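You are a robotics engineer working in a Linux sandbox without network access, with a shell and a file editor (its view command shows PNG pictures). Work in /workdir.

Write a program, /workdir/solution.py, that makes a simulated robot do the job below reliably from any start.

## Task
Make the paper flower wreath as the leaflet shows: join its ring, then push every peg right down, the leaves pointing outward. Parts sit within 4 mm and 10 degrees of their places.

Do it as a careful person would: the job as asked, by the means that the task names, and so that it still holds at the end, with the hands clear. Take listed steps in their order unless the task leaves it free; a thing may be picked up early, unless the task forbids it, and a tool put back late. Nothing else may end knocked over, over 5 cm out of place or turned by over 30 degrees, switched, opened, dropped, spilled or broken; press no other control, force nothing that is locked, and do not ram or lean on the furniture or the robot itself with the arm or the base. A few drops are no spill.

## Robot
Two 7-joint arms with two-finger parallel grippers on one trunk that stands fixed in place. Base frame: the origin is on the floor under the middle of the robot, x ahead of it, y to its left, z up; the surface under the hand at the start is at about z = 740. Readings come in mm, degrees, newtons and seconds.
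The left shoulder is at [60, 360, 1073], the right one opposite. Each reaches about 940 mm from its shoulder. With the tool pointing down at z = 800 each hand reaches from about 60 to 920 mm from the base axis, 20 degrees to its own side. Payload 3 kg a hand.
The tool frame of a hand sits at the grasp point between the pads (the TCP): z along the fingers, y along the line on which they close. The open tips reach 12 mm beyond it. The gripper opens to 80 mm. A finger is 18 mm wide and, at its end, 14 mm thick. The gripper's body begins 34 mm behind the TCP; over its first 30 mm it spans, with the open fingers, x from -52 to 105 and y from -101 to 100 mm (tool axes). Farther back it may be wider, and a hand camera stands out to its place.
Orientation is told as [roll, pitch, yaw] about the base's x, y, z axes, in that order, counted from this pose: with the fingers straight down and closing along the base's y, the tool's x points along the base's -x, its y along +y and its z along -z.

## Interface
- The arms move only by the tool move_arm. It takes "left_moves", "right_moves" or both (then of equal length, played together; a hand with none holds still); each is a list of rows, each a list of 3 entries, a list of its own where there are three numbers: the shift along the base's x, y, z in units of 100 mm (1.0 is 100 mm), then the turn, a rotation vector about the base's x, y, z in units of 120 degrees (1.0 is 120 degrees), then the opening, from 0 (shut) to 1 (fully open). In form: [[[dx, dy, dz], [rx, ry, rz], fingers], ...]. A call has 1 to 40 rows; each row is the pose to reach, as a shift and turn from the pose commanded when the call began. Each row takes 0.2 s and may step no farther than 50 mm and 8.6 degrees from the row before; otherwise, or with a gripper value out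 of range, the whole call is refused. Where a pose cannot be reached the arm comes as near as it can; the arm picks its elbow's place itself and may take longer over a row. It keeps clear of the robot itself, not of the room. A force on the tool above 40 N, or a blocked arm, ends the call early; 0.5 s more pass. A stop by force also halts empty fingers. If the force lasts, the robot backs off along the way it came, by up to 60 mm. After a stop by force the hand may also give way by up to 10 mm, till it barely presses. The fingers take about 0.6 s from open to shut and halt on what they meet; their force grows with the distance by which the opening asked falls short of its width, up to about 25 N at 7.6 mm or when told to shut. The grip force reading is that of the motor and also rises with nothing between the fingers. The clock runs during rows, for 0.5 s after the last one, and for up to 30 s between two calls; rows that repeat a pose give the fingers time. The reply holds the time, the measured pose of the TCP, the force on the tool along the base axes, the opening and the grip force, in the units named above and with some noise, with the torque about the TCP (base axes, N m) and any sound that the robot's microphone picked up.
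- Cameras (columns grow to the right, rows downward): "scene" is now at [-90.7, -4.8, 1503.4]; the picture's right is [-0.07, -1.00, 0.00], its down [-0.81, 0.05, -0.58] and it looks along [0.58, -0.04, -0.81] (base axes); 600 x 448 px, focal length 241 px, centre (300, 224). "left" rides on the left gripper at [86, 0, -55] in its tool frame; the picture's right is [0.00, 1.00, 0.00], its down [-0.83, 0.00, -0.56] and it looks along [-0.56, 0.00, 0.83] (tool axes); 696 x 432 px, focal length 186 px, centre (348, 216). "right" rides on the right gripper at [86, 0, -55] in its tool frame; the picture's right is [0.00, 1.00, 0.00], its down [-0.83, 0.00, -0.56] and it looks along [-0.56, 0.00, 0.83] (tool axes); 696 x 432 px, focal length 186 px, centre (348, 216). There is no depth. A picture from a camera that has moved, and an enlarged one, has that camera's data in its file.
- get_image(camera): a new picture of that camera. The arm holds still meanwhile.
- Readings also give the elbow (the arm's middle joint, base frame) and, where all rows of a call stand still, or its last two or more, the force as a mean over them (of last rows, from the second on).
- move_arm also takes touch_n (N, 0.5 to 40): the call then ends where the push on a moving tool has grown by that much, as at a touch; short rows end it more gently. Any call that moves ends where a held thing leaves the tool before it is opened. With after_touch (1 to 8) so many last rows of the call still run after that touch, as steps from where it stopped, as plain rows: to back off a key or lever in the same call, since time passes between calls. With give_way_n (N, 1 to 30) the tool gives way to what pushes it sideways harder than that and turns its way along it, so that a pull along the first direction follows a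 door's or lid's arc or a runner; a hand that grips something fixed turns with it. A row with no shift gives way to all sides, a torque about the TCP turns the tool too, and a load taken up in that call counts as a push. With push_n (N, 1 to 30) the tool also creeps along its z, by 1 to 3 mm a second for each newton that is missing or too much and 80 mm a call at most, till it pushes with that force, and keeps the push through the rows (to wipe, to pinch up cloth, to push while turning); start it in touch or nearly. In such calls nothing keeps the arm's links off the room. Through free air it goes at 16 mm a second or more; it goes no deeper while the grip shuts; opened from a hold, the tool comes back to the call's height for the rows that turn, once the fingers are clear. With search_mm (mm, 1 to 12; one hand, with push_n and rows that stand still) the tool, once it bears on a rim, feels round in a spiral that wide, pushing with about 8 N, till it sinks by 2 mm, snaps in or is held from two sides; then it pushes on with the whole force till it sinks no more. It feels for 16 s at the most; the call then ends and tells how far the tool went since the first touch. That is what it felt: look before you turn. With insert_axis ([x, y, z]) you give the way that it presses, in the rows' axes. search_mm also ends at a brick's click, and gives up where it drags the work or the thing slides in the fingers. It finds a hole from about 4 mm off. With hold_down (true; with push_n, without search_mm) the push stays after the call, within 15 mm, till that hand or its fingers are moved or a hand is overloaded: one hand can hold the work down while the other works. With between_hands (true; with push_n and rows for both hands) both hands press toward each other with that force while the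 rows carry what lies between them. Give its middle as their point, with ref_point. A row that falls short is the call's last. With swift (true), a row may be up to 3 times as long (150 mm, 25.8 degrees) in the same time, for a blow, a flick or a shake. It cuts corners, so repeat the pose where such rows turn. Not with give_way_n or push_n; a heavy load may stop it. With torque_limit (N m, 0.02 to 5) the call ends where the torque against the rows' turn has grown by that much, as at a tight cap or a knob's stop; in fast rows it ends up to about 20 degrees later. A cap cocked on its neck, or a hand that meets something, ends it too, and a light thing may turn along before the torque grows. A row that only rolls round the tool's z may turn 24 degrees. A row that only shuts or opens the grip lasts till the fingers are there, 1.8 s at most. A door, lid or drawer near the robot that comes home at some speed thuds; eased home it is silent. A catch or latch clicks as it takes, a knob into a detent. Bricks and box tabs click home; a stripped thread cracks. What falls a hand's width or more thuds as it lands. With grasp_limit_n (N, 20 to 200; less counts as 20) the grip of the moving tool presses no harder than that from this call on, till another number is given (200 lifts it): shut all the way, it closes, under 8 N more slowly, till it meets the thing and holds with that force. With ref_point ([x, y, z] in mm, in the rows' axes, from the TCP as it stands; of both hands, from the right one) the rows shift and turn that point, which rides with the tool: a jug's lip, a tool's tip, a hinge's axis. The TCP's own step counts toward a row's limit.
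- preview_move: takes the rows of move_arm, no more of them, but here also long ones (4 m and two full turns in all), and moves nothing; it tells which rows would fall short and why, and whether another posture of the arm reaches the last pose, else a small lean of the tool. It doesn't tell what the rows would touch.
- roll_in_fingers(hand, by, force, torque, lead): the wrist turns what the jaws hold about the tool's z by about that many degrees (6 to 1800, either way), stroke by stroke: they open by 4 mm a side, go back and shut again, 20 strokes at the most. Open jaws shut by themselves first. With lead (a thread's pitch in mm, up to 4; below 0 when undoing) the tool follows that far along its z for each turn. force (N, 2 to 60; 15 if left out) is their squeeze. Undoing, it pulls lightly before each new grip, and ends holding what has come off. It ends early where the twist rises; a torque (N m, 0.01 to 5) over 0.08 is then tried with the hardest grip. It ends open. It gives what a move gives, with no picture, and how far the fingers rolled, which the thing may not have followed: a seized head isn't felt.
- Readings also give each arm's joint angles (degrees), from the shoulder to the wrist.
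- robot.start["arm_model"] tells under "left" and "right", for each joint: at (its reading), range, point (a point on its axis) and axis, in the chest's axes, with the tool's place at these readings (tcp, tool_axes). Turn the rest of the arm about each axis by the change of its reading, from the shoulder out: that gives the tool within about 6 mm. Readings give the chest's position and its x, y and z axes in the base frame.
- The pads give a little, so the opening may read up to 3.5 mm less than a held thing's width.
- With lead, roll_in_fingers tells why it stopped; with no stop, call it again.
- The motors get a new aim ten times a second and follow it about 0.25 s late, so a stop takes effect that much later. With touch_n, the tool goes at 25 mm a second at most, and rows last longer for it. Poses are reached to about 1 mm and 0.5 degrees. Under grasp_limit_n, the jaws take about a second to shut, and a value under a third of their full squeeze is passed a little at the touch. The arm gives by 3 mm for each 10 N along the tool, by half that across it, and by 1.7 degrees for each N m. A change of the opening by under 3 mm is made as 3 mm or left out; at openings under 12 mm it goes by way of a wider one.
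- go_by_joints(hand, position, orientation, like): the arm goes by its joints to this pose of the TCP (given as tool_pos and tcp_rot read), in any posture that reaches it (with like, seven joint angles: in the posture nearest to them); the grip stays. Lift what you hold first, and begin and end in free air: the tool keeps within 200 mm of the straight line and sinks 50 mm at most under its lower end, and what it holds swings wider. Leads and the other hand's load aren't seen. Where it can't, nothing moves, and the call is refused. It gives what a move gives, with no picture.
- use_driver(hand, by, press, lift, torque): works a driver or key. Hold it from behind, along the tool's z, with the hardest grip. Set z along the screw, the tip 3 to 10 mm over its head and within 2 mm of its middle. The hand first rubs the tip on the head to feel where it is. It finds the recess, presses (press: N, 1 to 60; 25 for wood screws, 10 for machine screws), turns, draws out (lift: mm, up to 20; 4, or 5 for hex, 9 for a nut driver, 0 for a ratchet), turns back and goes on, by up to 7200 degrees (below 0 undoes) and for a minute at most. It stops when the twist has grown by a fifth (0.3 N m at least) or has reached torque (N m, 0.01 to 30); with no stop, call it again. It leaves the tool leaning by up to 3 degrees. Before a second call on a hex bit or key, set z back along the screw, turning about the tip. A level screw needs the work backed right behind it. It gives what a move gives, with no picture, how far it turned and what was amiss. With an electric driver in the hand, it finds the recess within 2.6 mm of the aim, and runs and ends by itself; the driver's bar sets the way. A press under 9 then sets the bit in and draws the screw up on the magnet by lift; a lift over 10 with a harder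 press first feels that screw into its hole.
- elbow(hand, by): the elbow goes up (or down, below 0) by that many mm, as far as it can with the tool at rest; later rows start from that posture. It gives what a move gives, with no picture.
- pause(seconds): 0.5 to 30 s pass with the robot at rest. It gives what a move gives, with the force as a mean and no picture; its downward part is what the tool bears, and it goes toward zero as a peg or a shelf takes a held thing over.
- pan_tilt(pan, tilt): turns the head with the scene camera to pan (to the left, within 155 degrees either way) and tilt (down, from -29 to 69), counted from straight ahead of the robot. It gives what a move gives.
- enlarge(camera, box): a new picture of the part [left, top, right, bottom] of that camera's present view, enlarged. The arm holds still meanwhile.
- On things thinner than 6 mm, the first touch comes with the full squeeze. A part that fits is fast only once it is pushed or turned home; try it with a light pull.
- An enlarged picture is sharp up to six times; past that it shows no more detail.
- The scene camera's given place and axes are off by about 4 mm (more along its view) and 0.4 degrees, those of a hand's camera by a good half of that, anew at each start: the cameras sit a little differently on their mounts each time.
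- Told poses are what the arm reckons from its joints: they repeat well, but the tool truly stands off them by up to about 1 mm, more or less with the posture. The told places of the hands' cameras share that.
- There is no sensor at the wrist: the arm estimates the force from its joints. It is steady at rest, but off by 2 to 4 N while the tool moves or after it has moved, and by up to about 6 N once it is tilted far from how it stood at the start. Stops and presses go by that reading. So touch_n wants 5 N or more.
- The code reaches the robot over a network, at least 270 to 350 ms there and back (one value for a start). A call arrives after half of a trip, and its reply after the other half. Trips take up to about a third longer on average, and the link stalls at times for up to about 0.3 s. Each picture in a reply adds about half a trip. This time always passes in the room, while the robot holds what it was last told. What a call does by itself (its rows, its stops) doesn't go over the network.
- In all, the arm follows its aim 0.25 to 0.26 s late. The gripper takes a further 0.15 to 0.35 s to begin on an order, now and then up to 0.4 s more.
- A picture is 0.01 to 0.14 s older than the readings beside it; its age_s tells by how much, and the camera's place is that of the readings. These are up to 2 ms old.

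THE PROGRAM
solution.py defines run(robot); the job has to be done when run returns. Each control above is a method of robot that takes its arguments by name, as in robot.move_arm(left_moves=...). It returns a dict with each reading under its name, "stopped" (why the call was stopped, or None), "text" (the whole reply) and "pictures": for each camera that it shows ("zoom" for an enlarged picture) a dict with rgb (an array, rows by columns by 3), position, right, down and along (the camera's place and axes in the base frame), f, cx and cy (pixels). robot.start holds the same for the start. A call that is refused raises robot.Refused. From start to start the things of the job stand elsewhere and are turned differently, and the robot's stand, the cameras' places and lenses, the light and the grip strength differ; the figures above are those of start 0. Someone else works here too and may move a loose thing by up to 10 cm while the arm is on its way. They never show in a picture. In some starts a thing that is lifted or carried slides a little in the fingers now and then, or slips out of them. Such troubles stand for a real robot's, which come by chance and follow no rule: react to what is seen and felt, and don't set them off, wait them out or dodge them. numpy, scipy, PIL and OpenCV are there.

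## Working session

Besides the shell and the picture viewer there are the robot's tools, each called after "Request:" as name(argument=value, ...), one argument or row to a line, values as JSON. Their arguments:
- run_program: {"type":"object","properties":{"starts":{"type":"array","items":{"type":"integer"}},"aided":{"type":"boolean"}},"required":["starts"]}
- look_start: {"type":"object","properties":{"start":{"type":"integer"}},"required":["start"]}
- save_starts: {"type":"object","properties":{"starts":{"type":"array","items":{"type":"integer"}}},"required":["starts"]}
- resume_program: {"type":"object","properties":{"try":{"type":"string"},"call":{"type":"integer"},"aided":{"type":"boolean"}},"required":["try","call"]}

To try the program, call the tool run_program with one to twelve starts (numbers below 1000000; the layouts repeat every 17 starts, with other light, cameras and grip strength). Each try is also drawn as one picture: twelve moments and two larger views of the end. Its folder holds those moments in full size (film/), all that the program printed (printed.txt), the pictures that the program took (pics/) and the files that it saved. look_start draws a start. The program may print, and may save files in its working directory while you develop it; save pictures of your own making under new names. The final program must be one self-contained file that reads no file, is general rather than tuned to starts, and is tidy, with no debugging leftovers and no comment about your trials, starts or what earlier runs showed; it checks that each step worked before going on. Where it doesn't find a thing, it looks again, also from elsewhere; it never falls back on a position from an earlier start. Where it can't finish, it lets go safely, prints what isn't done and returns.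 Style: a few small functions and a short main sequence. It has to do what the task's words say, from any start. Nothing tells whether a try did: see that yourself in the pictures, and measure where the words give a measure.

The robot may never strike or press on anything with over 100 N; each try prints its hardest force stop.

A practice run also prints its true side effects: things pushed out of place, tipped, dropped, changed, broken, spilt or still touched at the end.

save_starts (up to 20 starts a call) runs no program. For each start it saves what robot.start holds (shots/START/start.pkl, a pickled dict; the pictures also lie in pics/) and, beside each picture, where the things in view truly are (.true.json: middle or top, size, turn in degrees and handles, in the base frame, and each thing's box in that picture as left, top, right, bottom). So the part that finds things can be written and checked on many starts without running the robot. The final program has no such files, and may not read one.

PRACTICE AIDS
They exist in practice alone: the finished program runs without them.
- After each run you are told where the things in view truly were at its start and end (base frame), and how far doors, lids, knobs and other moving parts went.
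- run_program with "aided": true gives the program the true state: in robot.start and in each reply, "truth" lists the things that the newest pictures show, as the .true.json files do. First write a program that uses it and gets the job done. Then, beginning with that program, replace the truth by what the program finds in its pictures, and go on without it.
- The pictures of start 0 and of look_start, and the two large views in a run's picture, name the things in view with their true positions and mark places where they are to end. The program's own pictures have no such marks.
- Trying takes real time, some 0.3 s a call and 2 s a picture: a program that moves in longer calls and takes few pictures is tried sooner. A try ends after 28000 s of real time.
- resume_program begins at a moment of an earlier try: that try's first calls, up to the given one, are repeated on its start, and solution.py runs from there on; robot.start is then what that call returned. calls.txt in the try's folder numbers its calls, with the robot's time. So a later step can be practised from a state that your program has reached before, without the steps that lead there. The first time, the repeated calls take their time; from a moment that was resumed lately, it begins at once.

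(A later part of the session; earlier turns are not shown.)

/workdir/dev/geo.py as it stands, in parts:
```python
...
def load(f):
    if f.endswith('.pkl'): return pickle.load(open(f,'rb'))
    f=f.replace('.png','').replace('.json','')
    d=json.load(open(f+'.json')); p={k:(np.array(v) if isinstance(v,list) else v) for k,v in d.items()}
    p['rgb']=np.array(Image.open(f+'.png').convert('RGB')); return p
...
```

Request:
run_program(
  starts=[4322,4323,4324,4325,4326,4327,4328,4329,4330,4331,4332,4333],
)

```text
start 4322: the program ran to its end; ended at 1107 s after 729 calls; force stops 0; side effects: wreath zinnia on the floor; picture: runs/036_start4322/film.png
truly, at the start (base frame, mm): wreath arc middle [425.0, -270.0, 758.0], turned -90.0 degrees; wreath arc middle [500.0, -270.0, 758.0], turned -90.0 degrees; wreath arc middle [575.0, -270.0, 758.0], turned -90.0 degrees; leaf sprig middle [707.0, 415.0, 764.0], turned 159.0 degrees; leaf sprig middle [712.0, 285.0, 755.0], turned 58.0 degrees; leaf sprig middle [677.0, -159.0, 760.0], turned 162.0 degrees; leaf sprig middle [672.0, -330.0, 765.0], turned -90.0 degrees; paper zinnia middle [425.0, 390.0, 772.0], turned -90.0 degrees; paper marigold middle [425.0, 312.0, 772.0], turned -90.0 degrees; paper zinnia middle [503.0, 390.0, 772.0], turned -90.0 degrees; paper marigold middle [389.0, 222.0, 771.0], turned -66.0 degrees; paper zinnia middle [469.0, 200.0, 771.0], turned 78.0 degrees; paper marigold middle [503.0, 312.0, 772.0], turned -90.0 degrees; paper zinnia middle [404.0, 89.0, 771.0], turned -157.0 degrees; paper marigold middle [581.0, 234.0, 772.0], turned -90.0 degrees; ribbon bow middle [607.0, 385.0, 765.0], turned -159.0 degrees
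truly, at the end (base frame, mm): wreath arc middle [552.0, -53.0, 758.0], turned 179.0 degrees; wreath arc middle [480.0, 30.0, 758.0], turned 89.0 degrees; wreath arc middle [562.0, 102.0, 758.0], turned 0.0 degrees; leaf sprig middle [473.0, 109.0, 770.0], turned 135.0 degrees; leaf sprig middle [643.0, 108.0, 769.0], turned 44.0 degrees; leaf sprig middle [641.0, -61.0, 769.0], turned -46.0 degrees; leaf sprig middle [471.0, -59.0, 769.0], turned -136.0 degrees; paper zinnia middle [641.0, -8.0, 776.0], turned 85.0 degrees; paper marigold middle [425.0, 312.0, 772.0], turned -90.0 degrees; paper zinnia middle [588.0, 109.0, 776.0], turned 114.0 degrees; paper marigold middle [389.0, 222.0, 771.0], turned -66.0 degrees; paper marigold middle [503.0, 312.0, 772.0], turned -90.0 degrees; paper zinnia middle [473.0, 56.0, 776.0], turned -104.0 degrees; paper marigold middle [581.0, 234.0, 772.0], turned -90.0 degrees; ribbon bow middle [607.0, 385.0, 765.0], turned -159.0 degrees
Trying again: the zinnia is not where it was.
Trying again: no loose zinnia is in sight.
Trying again: no loose zinnia is in sight.
Trying again: no loose zinnia is in sight.
Trying again: no loose zinnia is in sight.
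Trying again: no loose zinnia is in sight.
Trying again: no loose zinnia is in sight.
Trying again: no loose zinnia is in sight.
Trying again: no loose zinnia is in sight.
Trying again: no loose zinnia is in sight.
Trying again: no loose zinnia is in sight.
Trying again: no loose zinnia is in sight.
Trying again: no loose zinnia is in sight.
Not in place: zinnia, marigold, marigold, marigold, marigold, bow

start 4323: the program ran to its end; ended at 1622 s after 943 calls; force stops 0; side effects: none; picture: runs/036_start4323/film.png
truly, at the start (base frame, mm): wreath arc middle [326.0, -269.0, 758.0], turned -90.0 degrees; wreath arc middle [401.0, -269.0, 758.0], turned -90.0 degrees; wreath arc middle [476.0, -269.0, 758.0], turned -90.0 degrees; leaf sprig middle [568.0, 337.0, 758.0], turned -161.0 degrees; leaf sprig middle [573.0, 242.0, 758.0], turned -176.0 degrees; leaf sprig middle [624.0, -212.0, 754.0], turned -58.0 degrees; leaf sprig middle [632.0, -317.0, 754.0], turned -3.0 degrees; paper zinnia middle [325.0, 390.0, 772.0], turned -90.0 degrees; paper marigold middle [325.0, 312.0, 772.0], turned -90.0 degrees; paper zinnia middle [403.0, 390.0, 772.0], turned -90.0 degrees; paper marigold middle [409.0, -86.0, 771.0], turned -53.0 degrees; paper zinnia middle [372.0, 63.0, 771.0], turned -102.0 degrees; paper marigold middle [403.0, 312.0, 772.0], turned -90.0 degrees; paper zinnia middle [481.0, 312.0, 772.0], turned -90.0 degrees; paper marigold middle [304.0, 160.0, 771.0], turned 14.0 degrees; ribbon bow middle [481.0, 390.0, 767.0], turned -90.0 degrees
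truly, at the end (base frame, mm): wreath arc middle [454.0, -53.0, 758.0], turned 180.0 degrees; wreath arc middle [381.0, 28.0, 758.0], turned 90.0 degrees; wreath arc middle [462.0, 101.0, 758.0], turned 0.0 degrees; leaf sprig middle [373.0, 108.0, 769.0], turned 135.0 degrees; leaf sprig middle [542.0, 108.0, 770.0], turned 45.0 degrees; leaf sprig middle [543.0, -60.0, 769.0], turned -45.0 degrees; leaf sprig middle [374.0, -61.0, 769.0], turned -135.0 degrees; paper zinnia middle [428.0, -60.0, 776.0], turned -154.0 degrees; paper marigold middle [489.0, -60.0, 776.0], turned 110.0 degrees; paper zinnia middle [543.0, -7.0, 776.0], turned 144.0 degrees; paper marigold middle [374.0, -7.0, 776.0], turned 127.0 degrees; paper zinnia middle [488.0, 108.0, 776.0], turned 42.0 degrees; paper marigold middle [543.0, 54.0, 776.0], turned -145.0 degrees; paper zinnia middle [374.0, 54.0, 776.0], turned 130.0 degrees; paper marigold middle [427.0, 108.0, 776.0], turned -174.0 degrees; ribbon bow middle [594.0, 24.0, 771.0], turned 90.0 degrees
The wreath is done.

start 4324: the program ran to its end; ended at 1780 s after 1065 calls; force stops 0; side effects: none; picture: runs/036_start4324/film.png
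truly, at the start (base frame, mm): wreath arc middle [526.0, -319.0, 758.0], turned -90.0 degrees; wreath arc middle [601.0, -319.0, 758.0], turned -90.0 degrees; wreath arc middle [676.0, -319.0, 758.0], turned -90.0 degrees; leaf sprig middle [772.0, 317.0, 765.0], turned -90.0 degrees; leaf sprig middle [764.0, 129.0, 758.0], turned -19.0 degrees; leaf sprig middle [790.0, -191.0, 758.0], turned 38.0 degrees; leaf sprig middle [806.0, -355.0, 758.0], turned 65.0 degrees; paper zinnia middle [494.0, 335.0, 771.0], turned 149.0 degrees; paper marigold middle [525.0, 262.0, 772.0], turned -90.0 degrees; paper zinnia middle [603.0, 340.0, 772.0], turned -90.0 degrees; paper marigold middle [622.0, -112.0, 771.0], turned 72.0 degrees; paper zinnia middle [511.0, -61.0, 771.0], turned -101.0 degrees; paper marigold middle [603.0, 262.0, 772.0], turned -90.0 degrees; paper zinnia middle [681.0, 262.0, 772.0], turned -90.0 degrees; paper marigold middle [534.0, 75.0, 771.0], turned -123.0 degrees; ribbon bow middle [726.0, 365.0, 760.0], turned 92.0 degrees
truly, at the end (base frame, mm): wreath arc middle [650.0, -101.0, 758.0], turned 180.0 degrees; wreath arc middle [577.0, -20.0, 758.0], turned 90.0 degrees; wreath arc middle [659.0, 53.0, 758.0], turned 0.0 degrees; leaf sprig middle [570.0, 60.0, 771.0], turned 135.0 degrees; leaf sprig middle [740.0, 60.0, 769.0], turned 45.0 degrees; leaf sprig middle [739.0, -109.0, 770.0], turned -45.0 degrees; leaf sprig middle [570.0, -109.0, 769.0], turned -135.0 degrees; paper zinnia middle [739.0, -55.0, 776.0], turned 55.0 degrees; paper marigold middle [570.0, -55.0, 776.0], turned 170.0 degrees; paper zinnia middle [571.0, 6.0, 776.0], turned 129.0 degrees; paper marigold middle [685.0, -108.0, 776.0], turned 107.0 degrees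; paper zinnia middle [624.0, -108.0, 776.0], turned -91.0 degrees; paper marigold middle [740.0, 6.0, 776.0], turned -160.0 degrees; paper zinnia middle [685.0, 60.0, 776.0], turned -96.0 degrees; paper marigold middle [624.0, 60.0, 776.0], turned 78.0 degrees; ribbon bow middle [790.0, -24.0, 771.0], turned 90.0 degrees
Trying again: the fingers met something beside the bow.
The wreath is done.

start 4325: the program ran to its end; ended at 1542 s after 933 calls; force stops 0; side effects: none; picture: runs/036_start4325/film.png
truly, at the start (base frame, mm): wreath arc middle [376.0, -319.0, 758.0], turned -90.0 degrees; wreath arc middle [451.0, -319.0, 758.0], turned -90.0 degrees; wreath arc middle [526.0, -319.0, 758.0], turned -90.0 degrees; leaf sprig middle [695.0, 347.0, 753.0], turned 51.0 degrees; leaf sprig middle [570.0, 125.0, 758.0], turned 64.0 degrees; leaf sprig middle [838.0, -308.0, 749.0], turned 5.0 degrees; leaf sprig middle [608.0, -385.0, 758.0], turned -47.0 degrees; paper zinnia middle [375.0, 340.0, 772.0], turned -90.0 degrees; paper marigold middle [375.0, 262.0, 772.0], turned -90.0 degrees; paper zinnia middle [453.0, 340.0, 772.0], turned -90.0 degrees; paper marigold middle [369.0, -51.0, 771.0], turned 89.0 degrees; paper zinnia middle [453.0, 184.0, 772.0], turned -90.0 degrees; paper marigold middle [453.0, 262.0, 772.0], turned -90.0 degrees; paper zinnia middle [531.0, 262.0, 772.0], turned -90.0 degrees; paper marigold middle [387.0, 101.0, 771.0], turned -125.0 degrees; ribbon bow middle [531.0, 340.0, 767.0], turned -90.0 degrees
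truly, at the end (base frame, mm): wreath arc middle [503.0, -102.0, 758.0], turned 180.0 degrees; wreath arc middle [429.0, -20.0, 758.0], turned 91.0 degrees; wreath arc middle [511.0, 52.0, 758.0], turned 0.0 degrees; leaf sprig middle [422.0, 60.0, 769.0], turned 135.0 degrees; leaf sprig middle [590.0, 60.0, 770.0], turned 46.0 degrees; leaf sprig middle [423.0, -110.0, 769.0], turned -134.0 degrees; leaf sprig middle [593.0, -110.0, 769.0], turned -45.0 degrees; paper zinnia middle [477.0, -109.0, 776.0], turned 175.0 degrees; paper marigold middle [539.0, -110.0, 776.0], turned 125.0 degrees; paper zinnia middle [592.0, -56.0, 776.0], turned 115.0 degrees; paper marigold middle [423.0, -55.0, 776.0], turned 112.0 degrees; paper zinnia middle [537.0, 59.0, 776.0], turned 25.0 degrees; paper marigold middle [476.0, 59.0, 776.0], turned -69.0 degrees; paper zinnia middle [422.0, 6.0, 776.0], turned 130.0 degrees; paper marigold middle [591.0, 6.0, 776.0], turned 101.0 degrees; ribbon bow middle [642.0, -25.0, 771.0], turned 90.0 degrees
Trying again: the marigold has moved.
The wreath is done.

start 4326: the program ran to its end; ended at 1584 s after 970 calls; force stops 0; side effects: none; picture: runs/036_start4326/film.png
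truly, at the start (base frame, mm): wreath arc middle [325.0, -169.0, 758.0], turned -90.0 degrees; wreath arc middle [400.0, -169.0, 758.0], turned -90.0 degrees; wreath arc middle [490.0, -201.0, 758.0], turned -91.0 degrees; leaf sprig middle [550.0, 514.0, 760.0], turned 55.0 degrees; leaf sprig middle [592.0, 312.0, 758.0], turned 39.0 degrees; leaf sprig middle [504.0, -17.0, 758.0], turned -154.0 degrees; leaf sprig middle [572.0, -230.0, 765.0], turned -90.0 degrees; paper zinnia middle [325.0, 490.0, 772.0], turned -90.0 degrees; paper marigold middle [325.0, 412.0, 772.0], turned -90.0 degrees; paper zinnia middle [403.0, 490.0, 772.0], turned -90.0 degrees; paper marigold middle [369.0, 46.0, 771.0], turned -50.0 degrees; paper zinnia middle [363.0, 328.0, 771.0], turned 10.0 degrees; paper marigold middle [403.0, 412.0, 772.0], turned -90.0 degrees; paper zinnia middle [481.0, 412.0, 772.0], turned -90.0 degrees; paper marigold middle [481.0, 334.0, 772.0], turned -90.0 degrees; ribbon bow middle [334.0, 236.0, 766.0], turned 134.0 degrees
truly, at the end (base frame, mm): wreath arc middle [454.0, 49.0, 758.0], turned 179.0 degrees; wreath arc middle [464.0, 203.0, 758.0], turned 0.0 degrees; wreath arc middle [382.0, 131.0, 758.0], turned 90.0 degrees; leaf sprig middle [374.0, 210.0, 770.0], turned 137.0 degrees; leaf sprig middle [545.0, 210.0, 769.0], turned 45.0 degrees; leaf sprig middle [374.0, 42.0, 769.0], turned -135.0 degrees; leaf sprig middle [543.0, 40.0, 769.0], turned -46.0 degrees; paper zinnia middle [428.0, 42.0, 776.0], turned 24.0 degrees; paper marigold middle [375.0, 96.0, 776.0], turned -41.0 degrees; paper zinnia middle [544.0, 95.0, 776.0], turned 113.0 degrees; paper marigold middle [489.0, 41.0, 776.0], turned -75.0 degrees; paper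 zinnia middle [375.0, 157.0, 776.0], turned 80.0 degrees; paper marigold middle [545.0, 156.0, 776.0], turned -176.0 degrees; paper zinnia middle [490.0, 210.0, 776.0], turned -128.0 degrees; paper marigold middle [429.0, 210.0, 776.0], turned 109.0 degrees; ribbon bow middle [595.0, 125.0, 771.0], turned 89.0 degrees
The wreath is done.

start 4327: the program ran to its end; ended at 1585 s after 956 calls; force stops 0; side effects: none; picture: runs/036_start4327/film.png
truly, at the start (base frame, mm): wreath arc middle [476.0, -269.0, 758.0], turned -90.0 degrees; wreath arc middle [551.0, -269.0, 758.0], turned -90.0 degrees; wreath arc middle [626.0, -269.0, 758.0], turned -90.0 degrees; leaf sprig middle [722.0, 367.0, 765.0], turned -90.0 degrees; leaf sprig middle [888.0, 323.0, 749.0], turned -166.0 degrees; leaf sprig middle [754.0, -123.0, 758.0], turned 103.0 degrees; leaf sprig middle [756.0, -314.0, 759.0], turned 17.0 degrees; paper zinnia middle [475.0, 390.0, 772.0], turned -90.0 degrees; paper marigold middle [475.0, 312.0, 772.0], turned -90.0 degrees; paper zinnia middle [553.0, 390.0, 772.0], turned -90.0 degrees; paper marigold middle [453.0, 153.0, 771.0], turned -98.0 degrees; paper zinnia middle [513.0, -55.0, 771.0], turned 123.0 degrees; paper marigold middle [553.0, 312.0, 772.0], turned -90.0 degrees; paper zinnia middle [631.0, 312.0, 772.0], turned -90.0 degrees; paper marigold middle [647.0, 159.0, 771.0], turned -69.0 degrees; ribbon bow middle [631.0, 390.0, 767.0], turned -90.0 degrees
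truly, at the end (base frame, mm): wreath arc middle [601.0, -50.0, 758.0], turned -180.0 degrees; wreath arc middle [528.0, 30.0, 758.0], turned 90.0 degrees; wreath arc middle [609.0, 104.0, 758.0], turned 0.0 degrees; leaf sprig middle [689.0, 112.0, 769.0], turned 45.0 degrees; leaf sprig middle [520.0, 110.0, 769.0], turned 135.0 degrees; leaf sprig middle [690.0, -57.0, 771.0], turned -45.0 degrees; leaf sprig middle [521.0, -59.0, 769.0], turned -135.0 degrees; paper zinnia middle [689.0, -3.0, 776.0], turned 129.0 degrees; paper marigold middle [637.0, -57.0, 776.0], turned 95.0 degrees; paper zinnia middle [520.0, 57.0, 776.0], turned 145.0 degrees; paper marigold middle [574.0, 111.0, 776.0], turned 102.0 degrees; paper zinnia middle [575.0, -57.0, 776.0], turned -66.0 degrees; paper marigold middle [520.0, -5.0, 776.0], turned -159.0 degrees; paper zinnia middle [635.0, 111.0, 776.0], turned -125.0 degrees; paper marigold middle [689.0, 58.0, 776.0], turned 72.0 degrees; ribbon bow middle [740.0, 27.0, 771.0], turned 90.0 degrees
The wreath is done.

start 4328: the program ran to its end; ended at 1595 s after 937 calls; force stops 0; side effects: none; picture: runs/036_start4328/film.png
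truly, at the start (base frame, mm): wreath arc middle [425.0, -270.0, 758.0], turned -90.0 degrees; wreath arc middle [500.0, -270.0, 758.0], turned -90.0 degrees; wreath arc middle [575.0, -270.0, 758.0], turned -90.0 degrees; leaf sprig middle [719.0, 389.0, 753.0], turned 146.0 degrees; leaf sprig middle [705.0, 193.0, 758.0], turned 87.0 degrees; leaf sprig middle [854.0, -338.0, 749.0], turned 43.0 degrees; leaf sprig middle [686.0, -373.0, 753.0], turned 66.0 degrees; paper zinnia middle [395.0, 412.0, 771.0], turned 155.0 degrees; paper marigold middle [425.0, 312.0, 772.0], turned -90.0 degrees; paper zinnia middle [503.0, 390.0, 772.0], turned -90.0 degrees; paper marigold middle [411.0, -51.0, 771.0], turned 157.0 degrees; paper zinnia middle [473.0, 75.0, 771.0], turned 125.0 degrees; paper marigold middle [503.0, 312.0, 772.0], turned -90.0 degrees; paper zinnia middle [581.0, 312.0, 772.0], turned -90.0 degrees; paper marigold middle [386.0, 47.0, 771.0], turned 139.0 degrees; ribbon bow middle [581.0, 390.0, 767.0], turned -90.0 degrees
truly, at the end (base frame, mm): wreath arc middle [549.0, -51.0, 758.0], turned 180.0 degrees; wreath arc middle [476.0, 32.0, 758.0], turned 89.0 degrees; wreath arc middle [558.0, 104.0, 758.0], turned -1.0 degrees; leaf sprig middle [469.0, 112.0, 769.0], turned 134.0 degrees; leaf sprig middle [639.0, 111.0, 769.0], turned 45.0 degrees; leaf sprig middle [468.0, -58.0, 769.0], turned -135.0 degrees; leaf sprig middle [638.0, -58.0, 769.0], turned -45.0 degrees; paper zinnia middle [522.0, -58.0, 776.0], turned -45.0 degrees; paper marigold middle [584.0, -58.0, 776.0], turned 124.0 degrees; paper zinnia middle [638.0, -4.0, 776.0], turned -67.0 degrees; paper marigold middle [469.0, -3.0, 776.0], turned -91.0 degrees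; paper zinnia middle [585.0, 111.0, 776.0], turned -31.0 degrees; paper marigold middle [638.0, 57.0, 776.0], turned -160.0 degrees; paper zinnia middle [470.0, 58.0, 776.0], turned -65.0 degrees; paper marigold middle [523.0, 111.0, 776.0], turned 143.0 degrees; ribbon bow middle [688.0, 26.0, 771.0], turned 90.0 degrees
The wreath is done.

start 4329: the program ran to its end; ended at 1494 s after 901 calls; force stops 0; side effects: none; picture: runs/036_start4329/film.png
truly, at the start (base frame, mm): wreath arc middle [376.0, -319.0, 758.0], turned -90.0 degrees; wreath arc middle [451.0, -319.0, 758.0], turned -90.0 degrees; wreath arc middle [526.0, -319.0, 758.0], turned -90.0 degrees; leaf sprig middle [706.0, 311.0, 749.0], turned 47.0 degrees; leaf sprig middle [653.0, 172.0, 758.0], turned 90.0 degrees; leaf sprig middle [636.0, -176.0, 758.0], turned 134.0 degrees; leaf sprig middle [622.0, -380.0, 765.0], turned -90.0 degrees; paper zinnia middle [347.0, 333.0, 771.0], turned -150.0 degrees; paper marigold middle [345.0, 254.0, 771.0], turned -121.0 degrees; paper zinnia middle [453.0, 340.0, 772.0], turned -90.0 degrees; paper marigold middle [338.0, 54.0, 771.0], turned 13.0 degrees; paper zinnia middle [347.0, -38.0, 771.0], turned 56.0 degrees; paper marigold middle [453.0, 262.0, 772.0], turned -90.0 degrees; paper zinnia middle [531.0, 262.0, 772.0], turned -90.0 degrees; paper marigold middle [425.0, 80.0, 771.0], turned 99.0 degrees; ribbon bow middle [531.0, 340.0, 767.0], turned -90.0 degrees
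truly, at the end (base frame, mm): wreath arc middle [500.0, -102.0, 758.0], turned 179.0 degrees; wreath arc middle [428.0, -19.0, 758.0], turned 89.0 degrees; wreath arc middle [511.0, 52.0, 758.0], turned -1.0 degrees; leaf sprig middle [423.0, 61.0, 769.0], turned 134.0 degrees; leaf sprig middle [592.0, 59.0, 769.0], turned 44.0 degrees; leaf sprig middle [589.0, -111.0, 769.0], turned -46.0 degrees; leaf sprig middle [420.0, -108.0, 769.0], turned -136.0 degrees; paper zinnia middle [474.0, -108.0, 776.0], turned 172.0 degrees; paper marigold middle [535.0, -110.0, 776.0], turned 79.0 degrees; paper zinnia middle [590.0, -58.0, 776.0], turned 114.0 degrees; paper marigold middle [421.0, -54.0, 776.0], turned -57.0 degrees; paper zinnia middle [422.0, 7.0, 776.0], turned -70.0 degrees; paper marigold middle [476.0, 60.0, 776.0], turned 79.0 degrees; paper zinnia middle [538.0, 59.0, 776.0], turned 40.0 degrees; paper marigold middle [591.0, 4.0, 776.0], turned -167.0 degrees; ribbon bow middle [641.0, -28.0, 771.0], turned 89.0 degrees
The wreath is done.

start 4330: the program ran to its end; ended at 1679 s after 1027 calls; force stops 0; side effects: none; picture: runs/036_start4330/film.png
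truly, at the start (base frame, mm): wreath arc middle [376.0, -319.0, 758.0], turned -90.0 degrees; wreath arc middle [451.0, -319.0, 758.0], turned -90.0 degrees; wreath arc middle [526.0, -319.0, 758.0], turned -90.0 degrees; leaf sprig middle [659.0, 325.0, 755.0], turned 36.0 degrees; leaf sprig middle [688.0, 235.0, 754.0], turned 0.0 degrees; leaf sprig middle [624.0, -183.0, 758.0], turned -5.0 degrees; leaf sprig middle [623.0, -407.0, 758.0], turned -114.0 degrees; paper zinnia middle [375.0, 340.0, 772.0], turned -90.0 degrees; paper marigold middle [375.0, 262.0, 772.0], turned -90.0 degrees; paper zinnia middle [453.0, 340.0, 772.0], turned -90.0 degrees; paper marigold middle [400.0, 97.0, 771.0], turned 38.0 degrees; paper zinnia middle [453.0, 184.0, 772.0], turned -90.0 degrees; paper marigold middle [453.0, 262.0, 772.0], turned -91.0 degrees; paper zinnia middle [498.0, 242.0, 766.0], turned -11.0 degrees; paper marigold middle [556.0, 146.0, 766.0], turned -73.0 degrees; ribbon bow middle [531.0, 340.0, 767.0], turned -90.0 degrees
truly, at the end (base frame, mm): wreath arc middle [500.0, -100.0, 758.0], turned 179.0 degrees; wreath arc middle [428.0, -18.0, 758.0], turned 90.0 degrees; wreath arc middle [510.0, 54.0, 758.0], turned 0.0 degrees; leaf sprig middle [421.0, 62.0, 769.0], turned 135.0 degrees; leaf sprig middle [590.0, 61.0, 770.0], turned 44.0 degrees; leaf sprig middle [590.0, -107.0, 770.0], turned -45.0 degrees; leaf sprig middle [420.0, -107.0, 770.0], turned -135.0 degrees; paper zinnia middle [474.0, -107.0, 776.0], turned -172.0 degrees; paper marigold middle [536.0, -108.0, 776.0], turned -87.0 degrees; paper zinnia middle [590.0, -54.0, 776.0], turned -67.0 degrees; paper marigold middle [420.0, -53.0, 776.0], turned -61.0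 degrees; paper zinnia middle [537.0, 61.0, 776.0], turned -125.0 degrees; paper marigold middle [590.0, 7.0, 776.0], turned -147.0 degrees; paper zinnia middle [421.0, 8.0, 776.0], turned -121.0 degrees; paper marigold middle [475.0, 62.0, 776.0], turned -2.0 degrees; ribbon bow middle [640.0, -23.0, 771.0], turned 89.0 degrees
The wreath is done.

start 4331: the program ran to its end; ended at 1674 s after 1008 calls; force stops 0; side effects: none; picture: runs/036_start4331/film.png
truly, at the start (base frame, mm): wreath arc middle [325.0, -320.0, 758.0], turned -90.0 degrees; wreath arc middle [400.0, -320.0, 758.0], turned -90.0 degrees; wreath arc middle [475.0, -320.0, 758.0], turned -90.0 degrees; leaf sprig middle [611.0, 287.0, 758.0], turned -74.0 degrees; leaf sprig middle [607.0, 184.0, 758.0], turned 111.0 degrees; leaf sprig middle [624.0, -239.0, 753.0], turned 176.0 degrees; leaf sprig middle [603.0, -391.0, 753.0], turned -145.0 degrees; paper zinnia middle [302.0, 354.0, 771.0], turned -33.0 degrees; paper marigold middle [325.0, 262.0, 772.0], turned -90.0 degrees; paper zinnia middle [403.0, 340.0, 772.0], turned -90.0 degrees; paper marigold middle [342.0, 127.0, 771.0], turned 0.0 degrees; paper zinnia middle [321.0, 50.0, 771.0], turned -12.0 degrees; paper marigold middle [403.0, 262.0, 772.0], turned -90.0 degrees; paper zinnia middle [481.0, 262.0, 772.0], turned -90.0 degrees; paper marigold middle [490.0, 99.0, 771.0], turned 100.0 degrees; ribbon bow middle [494.0, 415.0, 750.0], turned -170.0 degrees
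truly, at the end (base frame, mm): wreath arc middle [449.0, -102.0, 758.0], turned 179.0 degrees; wreath arc middle [378.0, -19.0, 758.0], turned 89.0 degrees; wreath arc middle [460.0, 53.0, 758.0], turned -1.0 degrees; leaf sprig middle [371.0, 61.0, 769.0], turned 134.0 degrees; leaf sprig middle [540.0, 58.0, 770.0], turned 44.0 degrees; leaf sprig middle [539.0, -110.0, 769.0], turned -45.0 degrees; leaf sprig middle [369.0, -108.0, 769.0], turned -136.0 degrees; paper zinnia middle [539.0, -57.0, 776.0], turned 52.0 degrees; paper marigold middle [484.0, -109.0, 776.0], turned 154.0 degrees; paper zinnia middle [371.0, 7.0, 776.0], turned 144.0 degrees; paper marigold middle [425.0, 60.0, 776.0], turned -84.0 degrees; paper zinnia middle [422.0, -109.0, 776.0], turned 128.0 degrees; paper marigold middle [370.0, -54.0, 776.0], turned -176.0 degrees; paper zinnia middle [487.0, 59.0, 776.0], turned 84.0 degrees; paper marigold middle [540.0, 4.0, 776.0], turned -68.0 degrees; ribbon bow middle [590.0, -28.0, 771.0], turned -91.0 degrees
Trying again: the marigold has moved.
The wreath is done.

start 4332: the program ran to its end; ended at 1947 s after 1181 calls; force stops 0; side effects: none; picture: runs/036_start4332/film.png
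truly, at the start (base frame, mm): wreath arc middle [425.0, -169.0, 758.0], turned -90.0 degrees; wreath arc middle [500.0, -169.0, 758.0], turned -90.0 degrees; wreath arc middle [575.0, -169.0, 758.0], turned -90.0 degrees; leaf sprig middle [644.0, 503.0, 760.0], turned 62.0 degrees; leaf sprig middle [758.0, 380.0, 749.0], turned -2.0 degrees; leaf sprig middle [712.0, -61.0, 753.0], turned 125.0 degrees; leaf sprig middle [697.0, -245.0, 758.0], turned 85.0 degrees; paper zinnia middle [425.0, 490.0, 772.0], turned -90.0 degrees; paper marigold middle [425.0, 412.0, 772.0], turned -90.0 degrees; paper zinnia middle [503.0, 490.0, 772.0], turned -90.0 degrees; paper marigold middle [460.0, 275.0, 771.0], turned -38.0 degrees; paper zinnia middle [506.0, 45.0, 771.0], turned 146.0 degrees; paper marigold middle [503.0, 412.0, 772.0], turned -90.0 degrees; paper zinnia middle [581.0, 412.0, 772.0], turned -90.0 degrees; paper marigold middle [612.0, 345.0, 766.0], turned -29.0 degrees; ribbon bow middle [581.0, 490.0, 767.0], turned -90.0 degrees
truly, at the end (base frame, mm): wreath arc middle [551.0, 49.0, 758.0], turned 179.0 degrees; wreath arc middle [479.0, 131.0, 758.0], turned 90.0 degrees; wreath arc middle [561.0, 203.0, 758.0], turned -1.0 degrees; leaf sprig middle [473.0, 212.0, 769.0], turned 133.0 degrees; leaf sprig middle [641.0, 210.0, 769.0], turned 45.0 degrees; leaf sprig middle [640.0, 41.0, 769.0], turned -46.0 degrees; leaf sprig middle [471.0, 42.0, 769.0], turned -135.0 degrees; paper zinnia middle [524.0, 42.0, 776.0], turned -155.0 degrees; paper marigold middle [586.0, 41.0, 776.0], turned 96.0 degrees; paper zinnia middle [640.0, 94.0, 776.0], turned 130.0 degrees; paper marigold middle [526.0, 210.0, 776.0], turned 87.0 degrees;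 paper zinnia middle [587.0, 210.0, 776.0], turned -56.0 degrees; paper marigold middle [472.0, 96.0, 776.0], turned 173.0 degrees; paper zinnia middle [472.0, 157.0, 776.0], turned -82.0 degrees; paper marigold middle [640.0, 156.0, 776.0], turned -105.0 degrees; ribbon bow middle [691.0, 125.0, 771.0], turned 90.0 degrees
Trying again: stopped in row 7 (right hand): the held thing left the tool; the commanded pose is now the measured one.
Trying again: the fingers met something beside the arc.
Trying again: stopped in row 7 (right hand): the held thing left the tool; the commanded pose is now the measured one.
Trying again: the fingers met something beside the arc.
Trying again: the fingers met something beside the arc.
Trying again: the arc is not where it was.
Trying again: the arc is not where it was.
Trying again: stopped in row 5 (left hand): the held thing left the tool; the commanded pose is now the measured one.
The wreath is done.

start 4333: the program ran to its end; ended at 1613 s after 956 calls; force stops 0; side effects: none; picture: runs/036_start4333/film.png
truly, at the start (base frame, mm): wreath arc middle [375.0, -220.0, 758.0], turned -90.0 degrees; wreath arc middle [450.0, -220.0, 758.0], turned -90.0 degrees; wreath arc middle [525.0, -220.0, 758.0], turned -90.0 degrees; leaf sprig middle [667.0, 422.0, 758.0], turned -86.0 degrees; leaf sprig middle [617.0, 324.0, 764.0], turned 3.0 degrees; leaf sprig middle [662.0, -173.0, 754.0], turned 43.0 degrees; leaf sprig middle [622.0, -280.0, 765.0], turned -90.0 degrees; paper zinnia middle [375.0, 440.0, 772.0], turned -90.0 degrees; paper marigold middle [375.0, 362.0, 772.0], turned -90.0 degrees; paper zinnia middle [453.0, 440.0, 772.0], turned -90.0 degrees; paper marigold middle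 [373.0, 150.0, 771.0], turned 169.0 degrees; paper zinnia middle [397.0, 67.0, 771.0], turned 155.0 degrees; paper marigold middle [453.0, 362.0, 772.0], turned -90.0 degrees; paper zinnia middle [531.0, 362.0, 772.0], turned -90.0 degrees; paper marigold middle [416.0, 250.0, 771.0], turned -24.0 degrees; ribbon bow middle [562.0, 437.0, 759.0], turned -86.0 degrees
truly, at the end (base frame, mm): wreath arc middle [503.0, -3.0, 758.0], turned -180.0 degrees; wreath arc middle [429.0, 78.0, 758.0], turned 91.0 degrees; wreath arc middle [510.0, 151.0, 758.0], turned 1.0 degrees; leaf sprig middle [421.0, 158.0, 769.0], turned 136.0 degrees; leaf sprig middle [589.0, 160.0, 769.0], turned 46.0 degrees; leaf sprig middle [592.0, -10.0, 769.0], turned -45.0 degrees; leaf sprig middle [422.0, -11.0, 770.0], turned -134.0 degrees; paper zinnia middle [477.0, -10.0, 776.0], turned -156.0 degrees; paper marigold middle [538.0, -10.0, 776.0], turned -57.0 degrees; paper zinnia middle [591.0, 44.0, 776.0], turned 116.0 degrees; paper marigold middle [422.0, 43.0, 776.0], turned 6.0 degrees; paper zinnia middle [536.0, 158.0, 776.0], turned -148.0 degrees; paper marigold middle [590.0, 105.0, 776.0], turned -172.0 degrees; paper zinnia middle [422.0, 104.0, 776.0], turned 149.0 degrees; paper marigold middle [475.0, 157.0, 776.0], turned 163.0 degrees; ribbon bow middle [642.0, 75.0, 771.0], turned 91.0 degrees
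Trying again: stopped in row 3 (left hand): the held thing left the tool; the commanded pose is now the measured one.
The wreath is done.
```

```bash
cd /workdir; ls runs/036_start4322 | head; ls runs/036_start4322/pics | wc -l; head -5 runs/036_start4322/calls.txt | cut -c1-200; grep -n -i "thud\|sound" runs/036_start4322/calls.txt | head; ls runs/036_start4322/pics | grep -v json | tail -130 | head -40 | tr '\n' ' '
```

```text
calls.txt
film
film.png
pics
printed.txt
solution.py
478
1 1.5 s move_arm
2 4.4 s move_arm
3 5.7 s pan_tilt
4 6.1 s get_image
5 6.6 s enlarge
436_zoom.png 438_zoom.png 440_zoom.png 444_zoom.png 451_zoom.png 453_zoom.png 456_zoom.png 458_zoom.png 460_zoom.png 466_zoom.png 487_zoom.png 489_zoom.png 491_zoom.png 494_zoom.png 495_zoom.png 496_zoom.png 499_zoom.png 501_zoom.png 504_zoom.png 507_zoom.png 508_zoom.png 509_zoom.png 513_zoom.png 515_zoom.png 517_zoom.png 521_zoom.png 528_zoom.png 530_zoom.png 532_zoom.png 534_zoom.png 537_zoom.png 543_zoom.png 563_zoom.png 566_zoom.png 568_zoom.png 571_zoom.png 572_zoom.png 573_zoom.png 576_zoom.png 578_zoom.png 
```

View /workdir/runs/036_start4322/film.png

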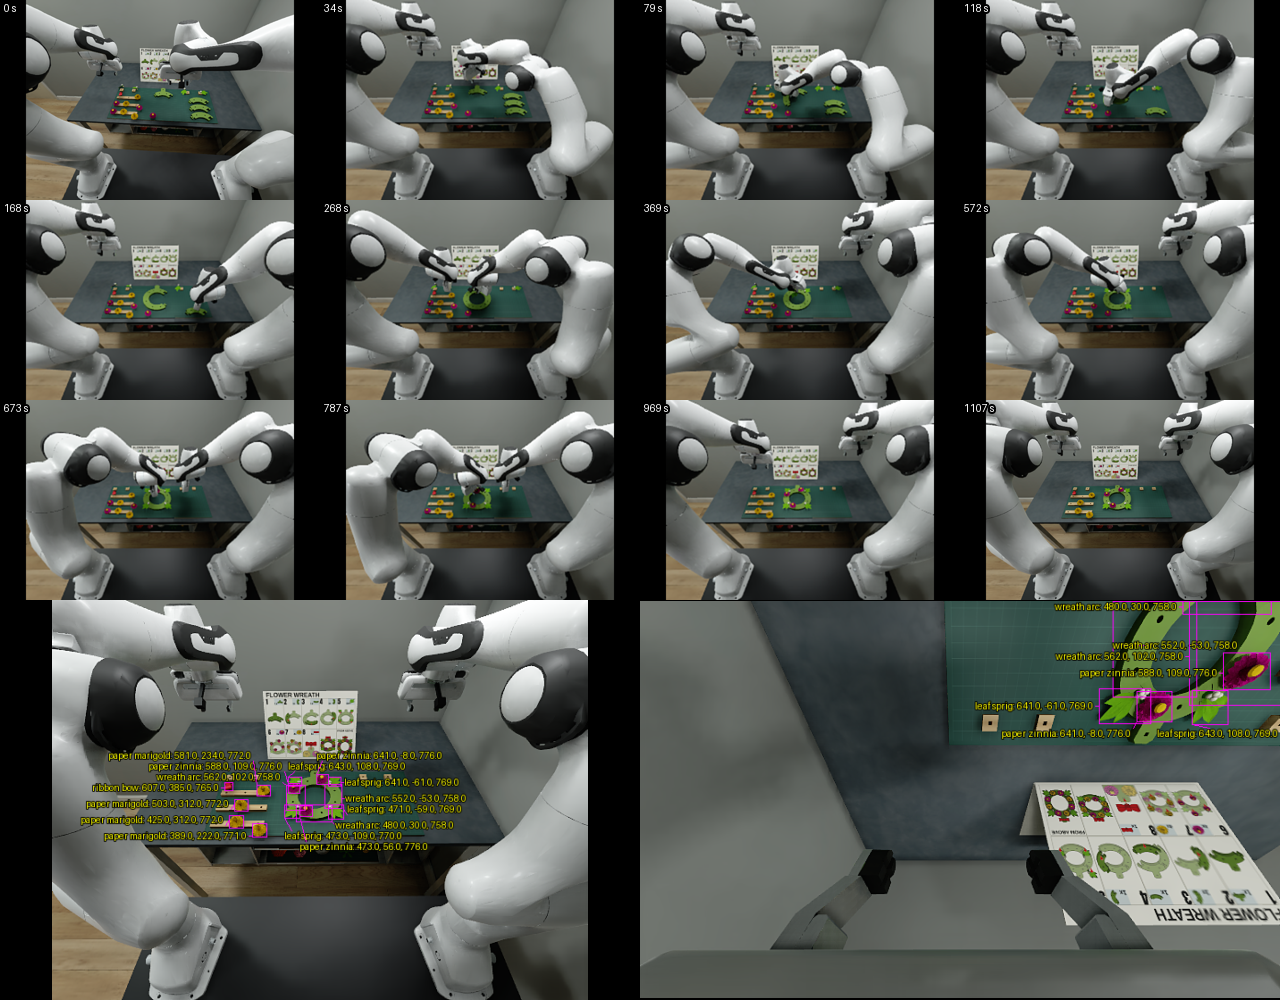

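```bash
cd /workdir && python3 - <<'E'
import glob,json,cv2,numpy as np,re
d='runs/036_start4322/pics/'
rows=[]
for f in sorted(glob.glob(d+'*.png')):
    n=int(f.split('/')[-1][:3]); j=json.load(open(f[:-4]+'.json'))
    if 395<=n<=592: rows.append((n,np.round(j['position']).astype(int).tolist(),f))
print(' '.join(f"{n}:{'S' if p[2]>1400 else 'h'}" for n,p,f in rows))
T={int(l.split()[0]):l.split()[1] for l in open('runs/036_start4322/calls.txt')}
sel=[r for r in rows if r[1][2]>1400]
ims=[]
for k in range(0,len(sel),3):
    n,p,f=sel[k]; im=cv2.resize(cv2.imread(f),(450,336)); cv2.putText(im,f"{n} t{T[n]}",(5,20),0,0.7,(0,255,255),2); ims.append(im)
while len(ims)%3: ims.append(np.zeros_like(ims[0]))
cv2.imwrite('/tmp/m.png',np.vstack([np.hstack(ims[i:i+3]) for i in range(0,len(ims),3)]))
E
```

```text
395:h 397:h 399:h 401:h 407:h 423:h 425:h 427:h 430:S 431:S 432:S 436:h 438:h 440:h 444:h 451:h 453:h 456:h 458:h 460:h 466:h 487:h 489:h 491:h 494:S 495:S 496:S 499:h 501:h 504:h 507:S 508:S 509:S 513:h 515:h 517:h 521:h 528:h 530:h 532:h 534:h 537:h 543:h 563:h 566:h 568:h 571:S 572:S 573:S 576:h 578:h 580:h 584:h
```

View /tmp/m.png

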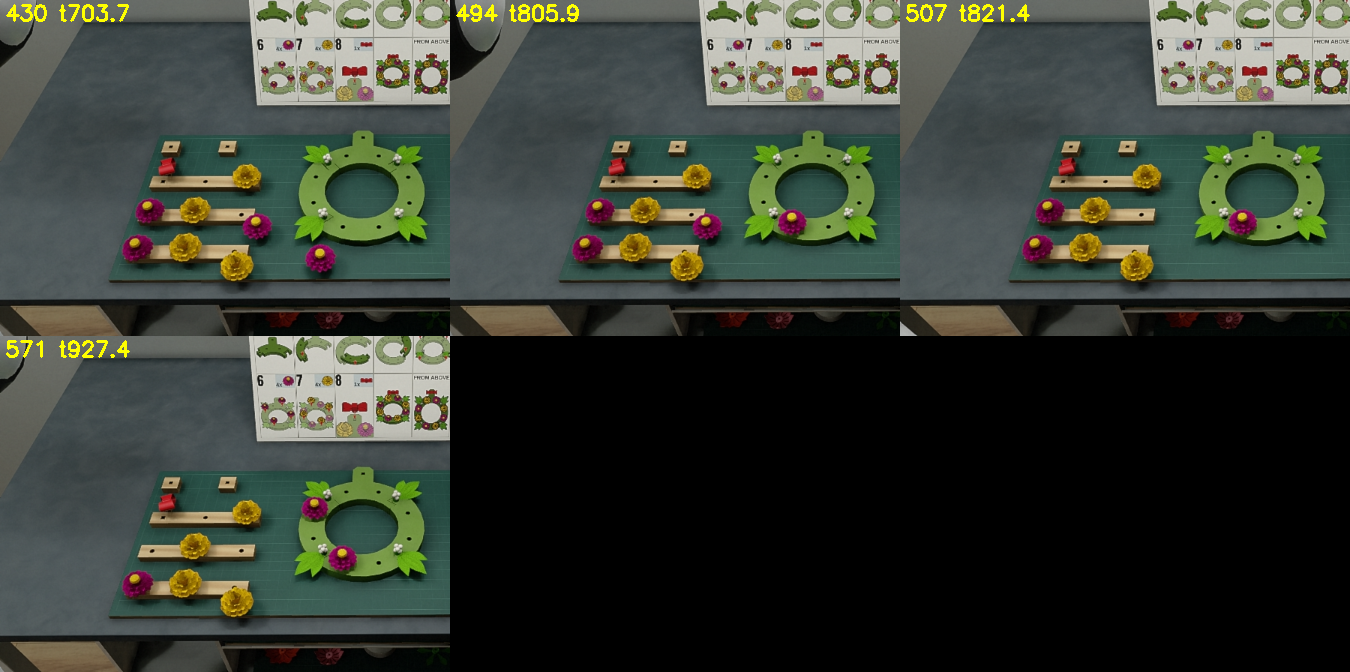

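```bash
cd /workdir && sed -n '492,510p' runs/036_start4322/calls.txt | tr '\n' ';'; python3 - <<'E'
import glob,json,cv2,numpy as np,re
d='runs/036_start4322/pics/'
ims=[]
for n in (499,501,504,508,509):
    f=glob.glob(d+f'{n}_*.png')[0]; j=json.load(open(f[:-4]+'.json')); print(n,np.round(j['position']),np.round(j['along'],2))
    im=cv2.resize(cv2.imread(f),(520,340)); cv2.putText(im,f"{n}",(5,20),0,0.7,(0,255,255),2); ims.append(im)
while len(ims)%3: ims.append(np.zeros_like(ims[0]))
cv2.imwrite('/tmp/m.png',np.vstack([np.hstack(ims[i:i+3]) for i in range(0,len(ims),3)]))
E
```

```text
492 803.9 s move_arm;493 804.9 s move_arm;494 805.9 s move_arm;495 807.0 s move_arm;496 808.0 s move_arm;497 809.0 s move_arm;498 810.1 s move_arm;499 811.1 s move_arm;500 812.1 s move_arm;501 813.6 s move_arm;502 814.8 s move_arm;503 816.0 s move_arm;504 817.5 s move_arm;505 819.6 s move_arm;506 821.1 s move_arm;507 821.4 s preview_move;508 826.3 s move_arm;509 827.5 s move_arm;510 827.9 s enlarge;499 [483. 284. 904.] [ 0.49 -0.28 -0.83]
501 [385. 235. 904.] [ 0.49 -0.28 -0.83]
504 [392. 127. 904.] [ 0.49 -0.28 -0.83]
508 [ -86.    0. 1509.] [ 0.64  0.   -0.77]
509 [ -86.    0. 1509.] [ 0.64  0.   -0.77]
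```

View /tmp/m.png

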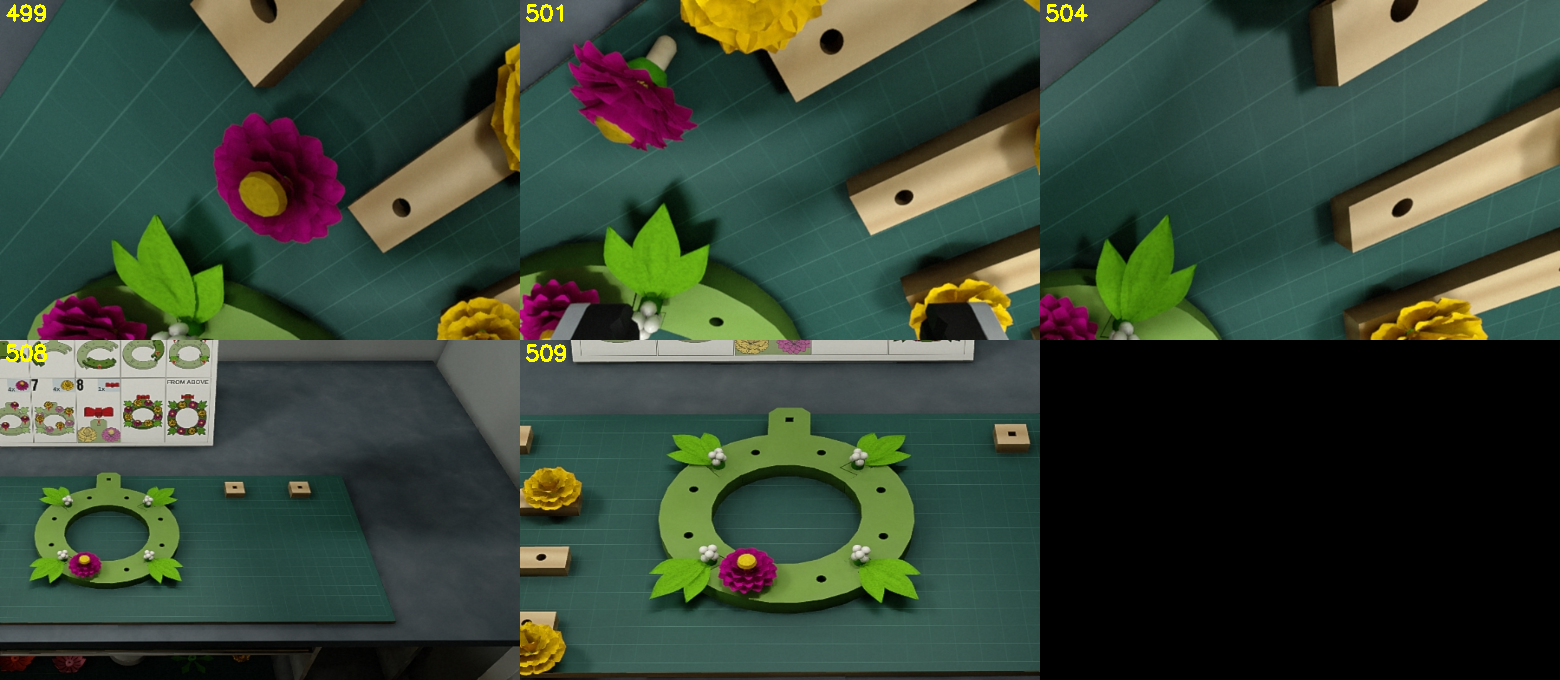

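```bash
cd /workdir && md5sum solution.py /tmp/solution_A.py && wc -l solution.py && python3 dev/lint.py; python3 -c "import ast;ast.parse(open('solution.py').read());print('parses')"; grep -nE "open\(|pickle|np\.load|imread|imwrite|truth|note\(|\.save\(" solution.py; grep -nE "^(import|from) " solution.py; tail -60 solution.py
```

```text
7f62402ddaf6b3b7f64cce6911d5f5d6  solution.py
7f62402ddaf6b3b7f64cce6911d5f5d6  /tmp/solution_A.py
1393 solution.py
UNUSED run
[]
parses
5:import contextlib
6:import copy
7:import itertools
8:from collections import namedtuple
10:import cv2
11:import numpy as np
12:from numpy.linalg import inv, norm
13:from scipy.ndimage import binary_dilation, gaussian_filter, gaussian_filter1d, map_coordinates
14:from scipy.optimize import least_squares
15:from scipy.spatial import cKDTree
16:from scipy.spatial.transform import Rotation


def missing(bench):
    """The kinds of the parts that are not in yet, in the leaflet's order."""
    return [kind for kind in KINDS for _ in bench.empty_seats(kind)]


def next_step(rig, bench):
    if len(bench.ring) < 4:
        strays = bench.in_the_way()
        if not strays or rig.setbacks >= 5:
            return add_arc(rig, bench)
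        kind, point = strays[rig.setbacks % len(strays)]
        return lay_aside(rig, bench, hand_for(rig, point), kind, point)
    kind = missing(bench)[0]
    points = [point for other, point in bench.loose if other == kind]
    if not points:
        raise Setback(f"no loose {kind} is in sight")
    points.sort(key=lambda point: norm(point - bench.home[:3, 3]))
    set_part(rig, bench, kind, points[rig.setbacks // 2 % len(points)])


def free_hands(rig, bench):
    """Sets down what the hands still hold, and takes them up clear of the work."""
    for hand in HANDS:
        try:
            if rig.load[hand]:
                rig.stay(hand, 0, count=5)
            if rig.load[hand] and rig.gap(hand) > EMPTY_GAP:
                if rig.load[hand][0] == "joining arc":
                    put_arc_back(rig, hand)
                else:
                    rig.move(hand, lift(max(0, CLEAR_Z - rig.pose(hand)[2, 3])) @ rig.pose(hand), step=10)
                    rig.park(OTHER[hand])
                    set_down(rig, bench, hand)
        except (Setback, rig.robot.Refused) as setback:
            print(setback)
        if rig.opening[hand] == 0 or rig.pose(hand)[2, 3] < CLEAR_Z - 10:
            let_go(rig, hand, 10)


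def run(robot):
    rig, bench = Rig(robot), None
    for _ in range(MOST_STEPS):
        try:
            if bench is None or len(bench.ring) == 1 and rig.setbacks == 4:
                bench = set_up(rig)
            look_round(rig, bench, closely=rig.setbacks >= 3)
            if not missing(bench) or rig.setbacks >= MOST_SETBACKS:
                break
            next_step(rig, bench)
            rig.setbacks = 0
        except (Setback, robot.Refused) as setback:
            print(f"Trying again: {setback}.")
            rig.setbacks += 1
            free_hands(rig, bench)
            if rig.setbacks > MOST_SETBACKS:
                break
    undone = ["arc"] * (4 - len(bench.ring)) + missing(bench) if bench else ["any part"]
    print("Not in place: " + ", ".join(undone) if undone else "The wreath is done.")
```

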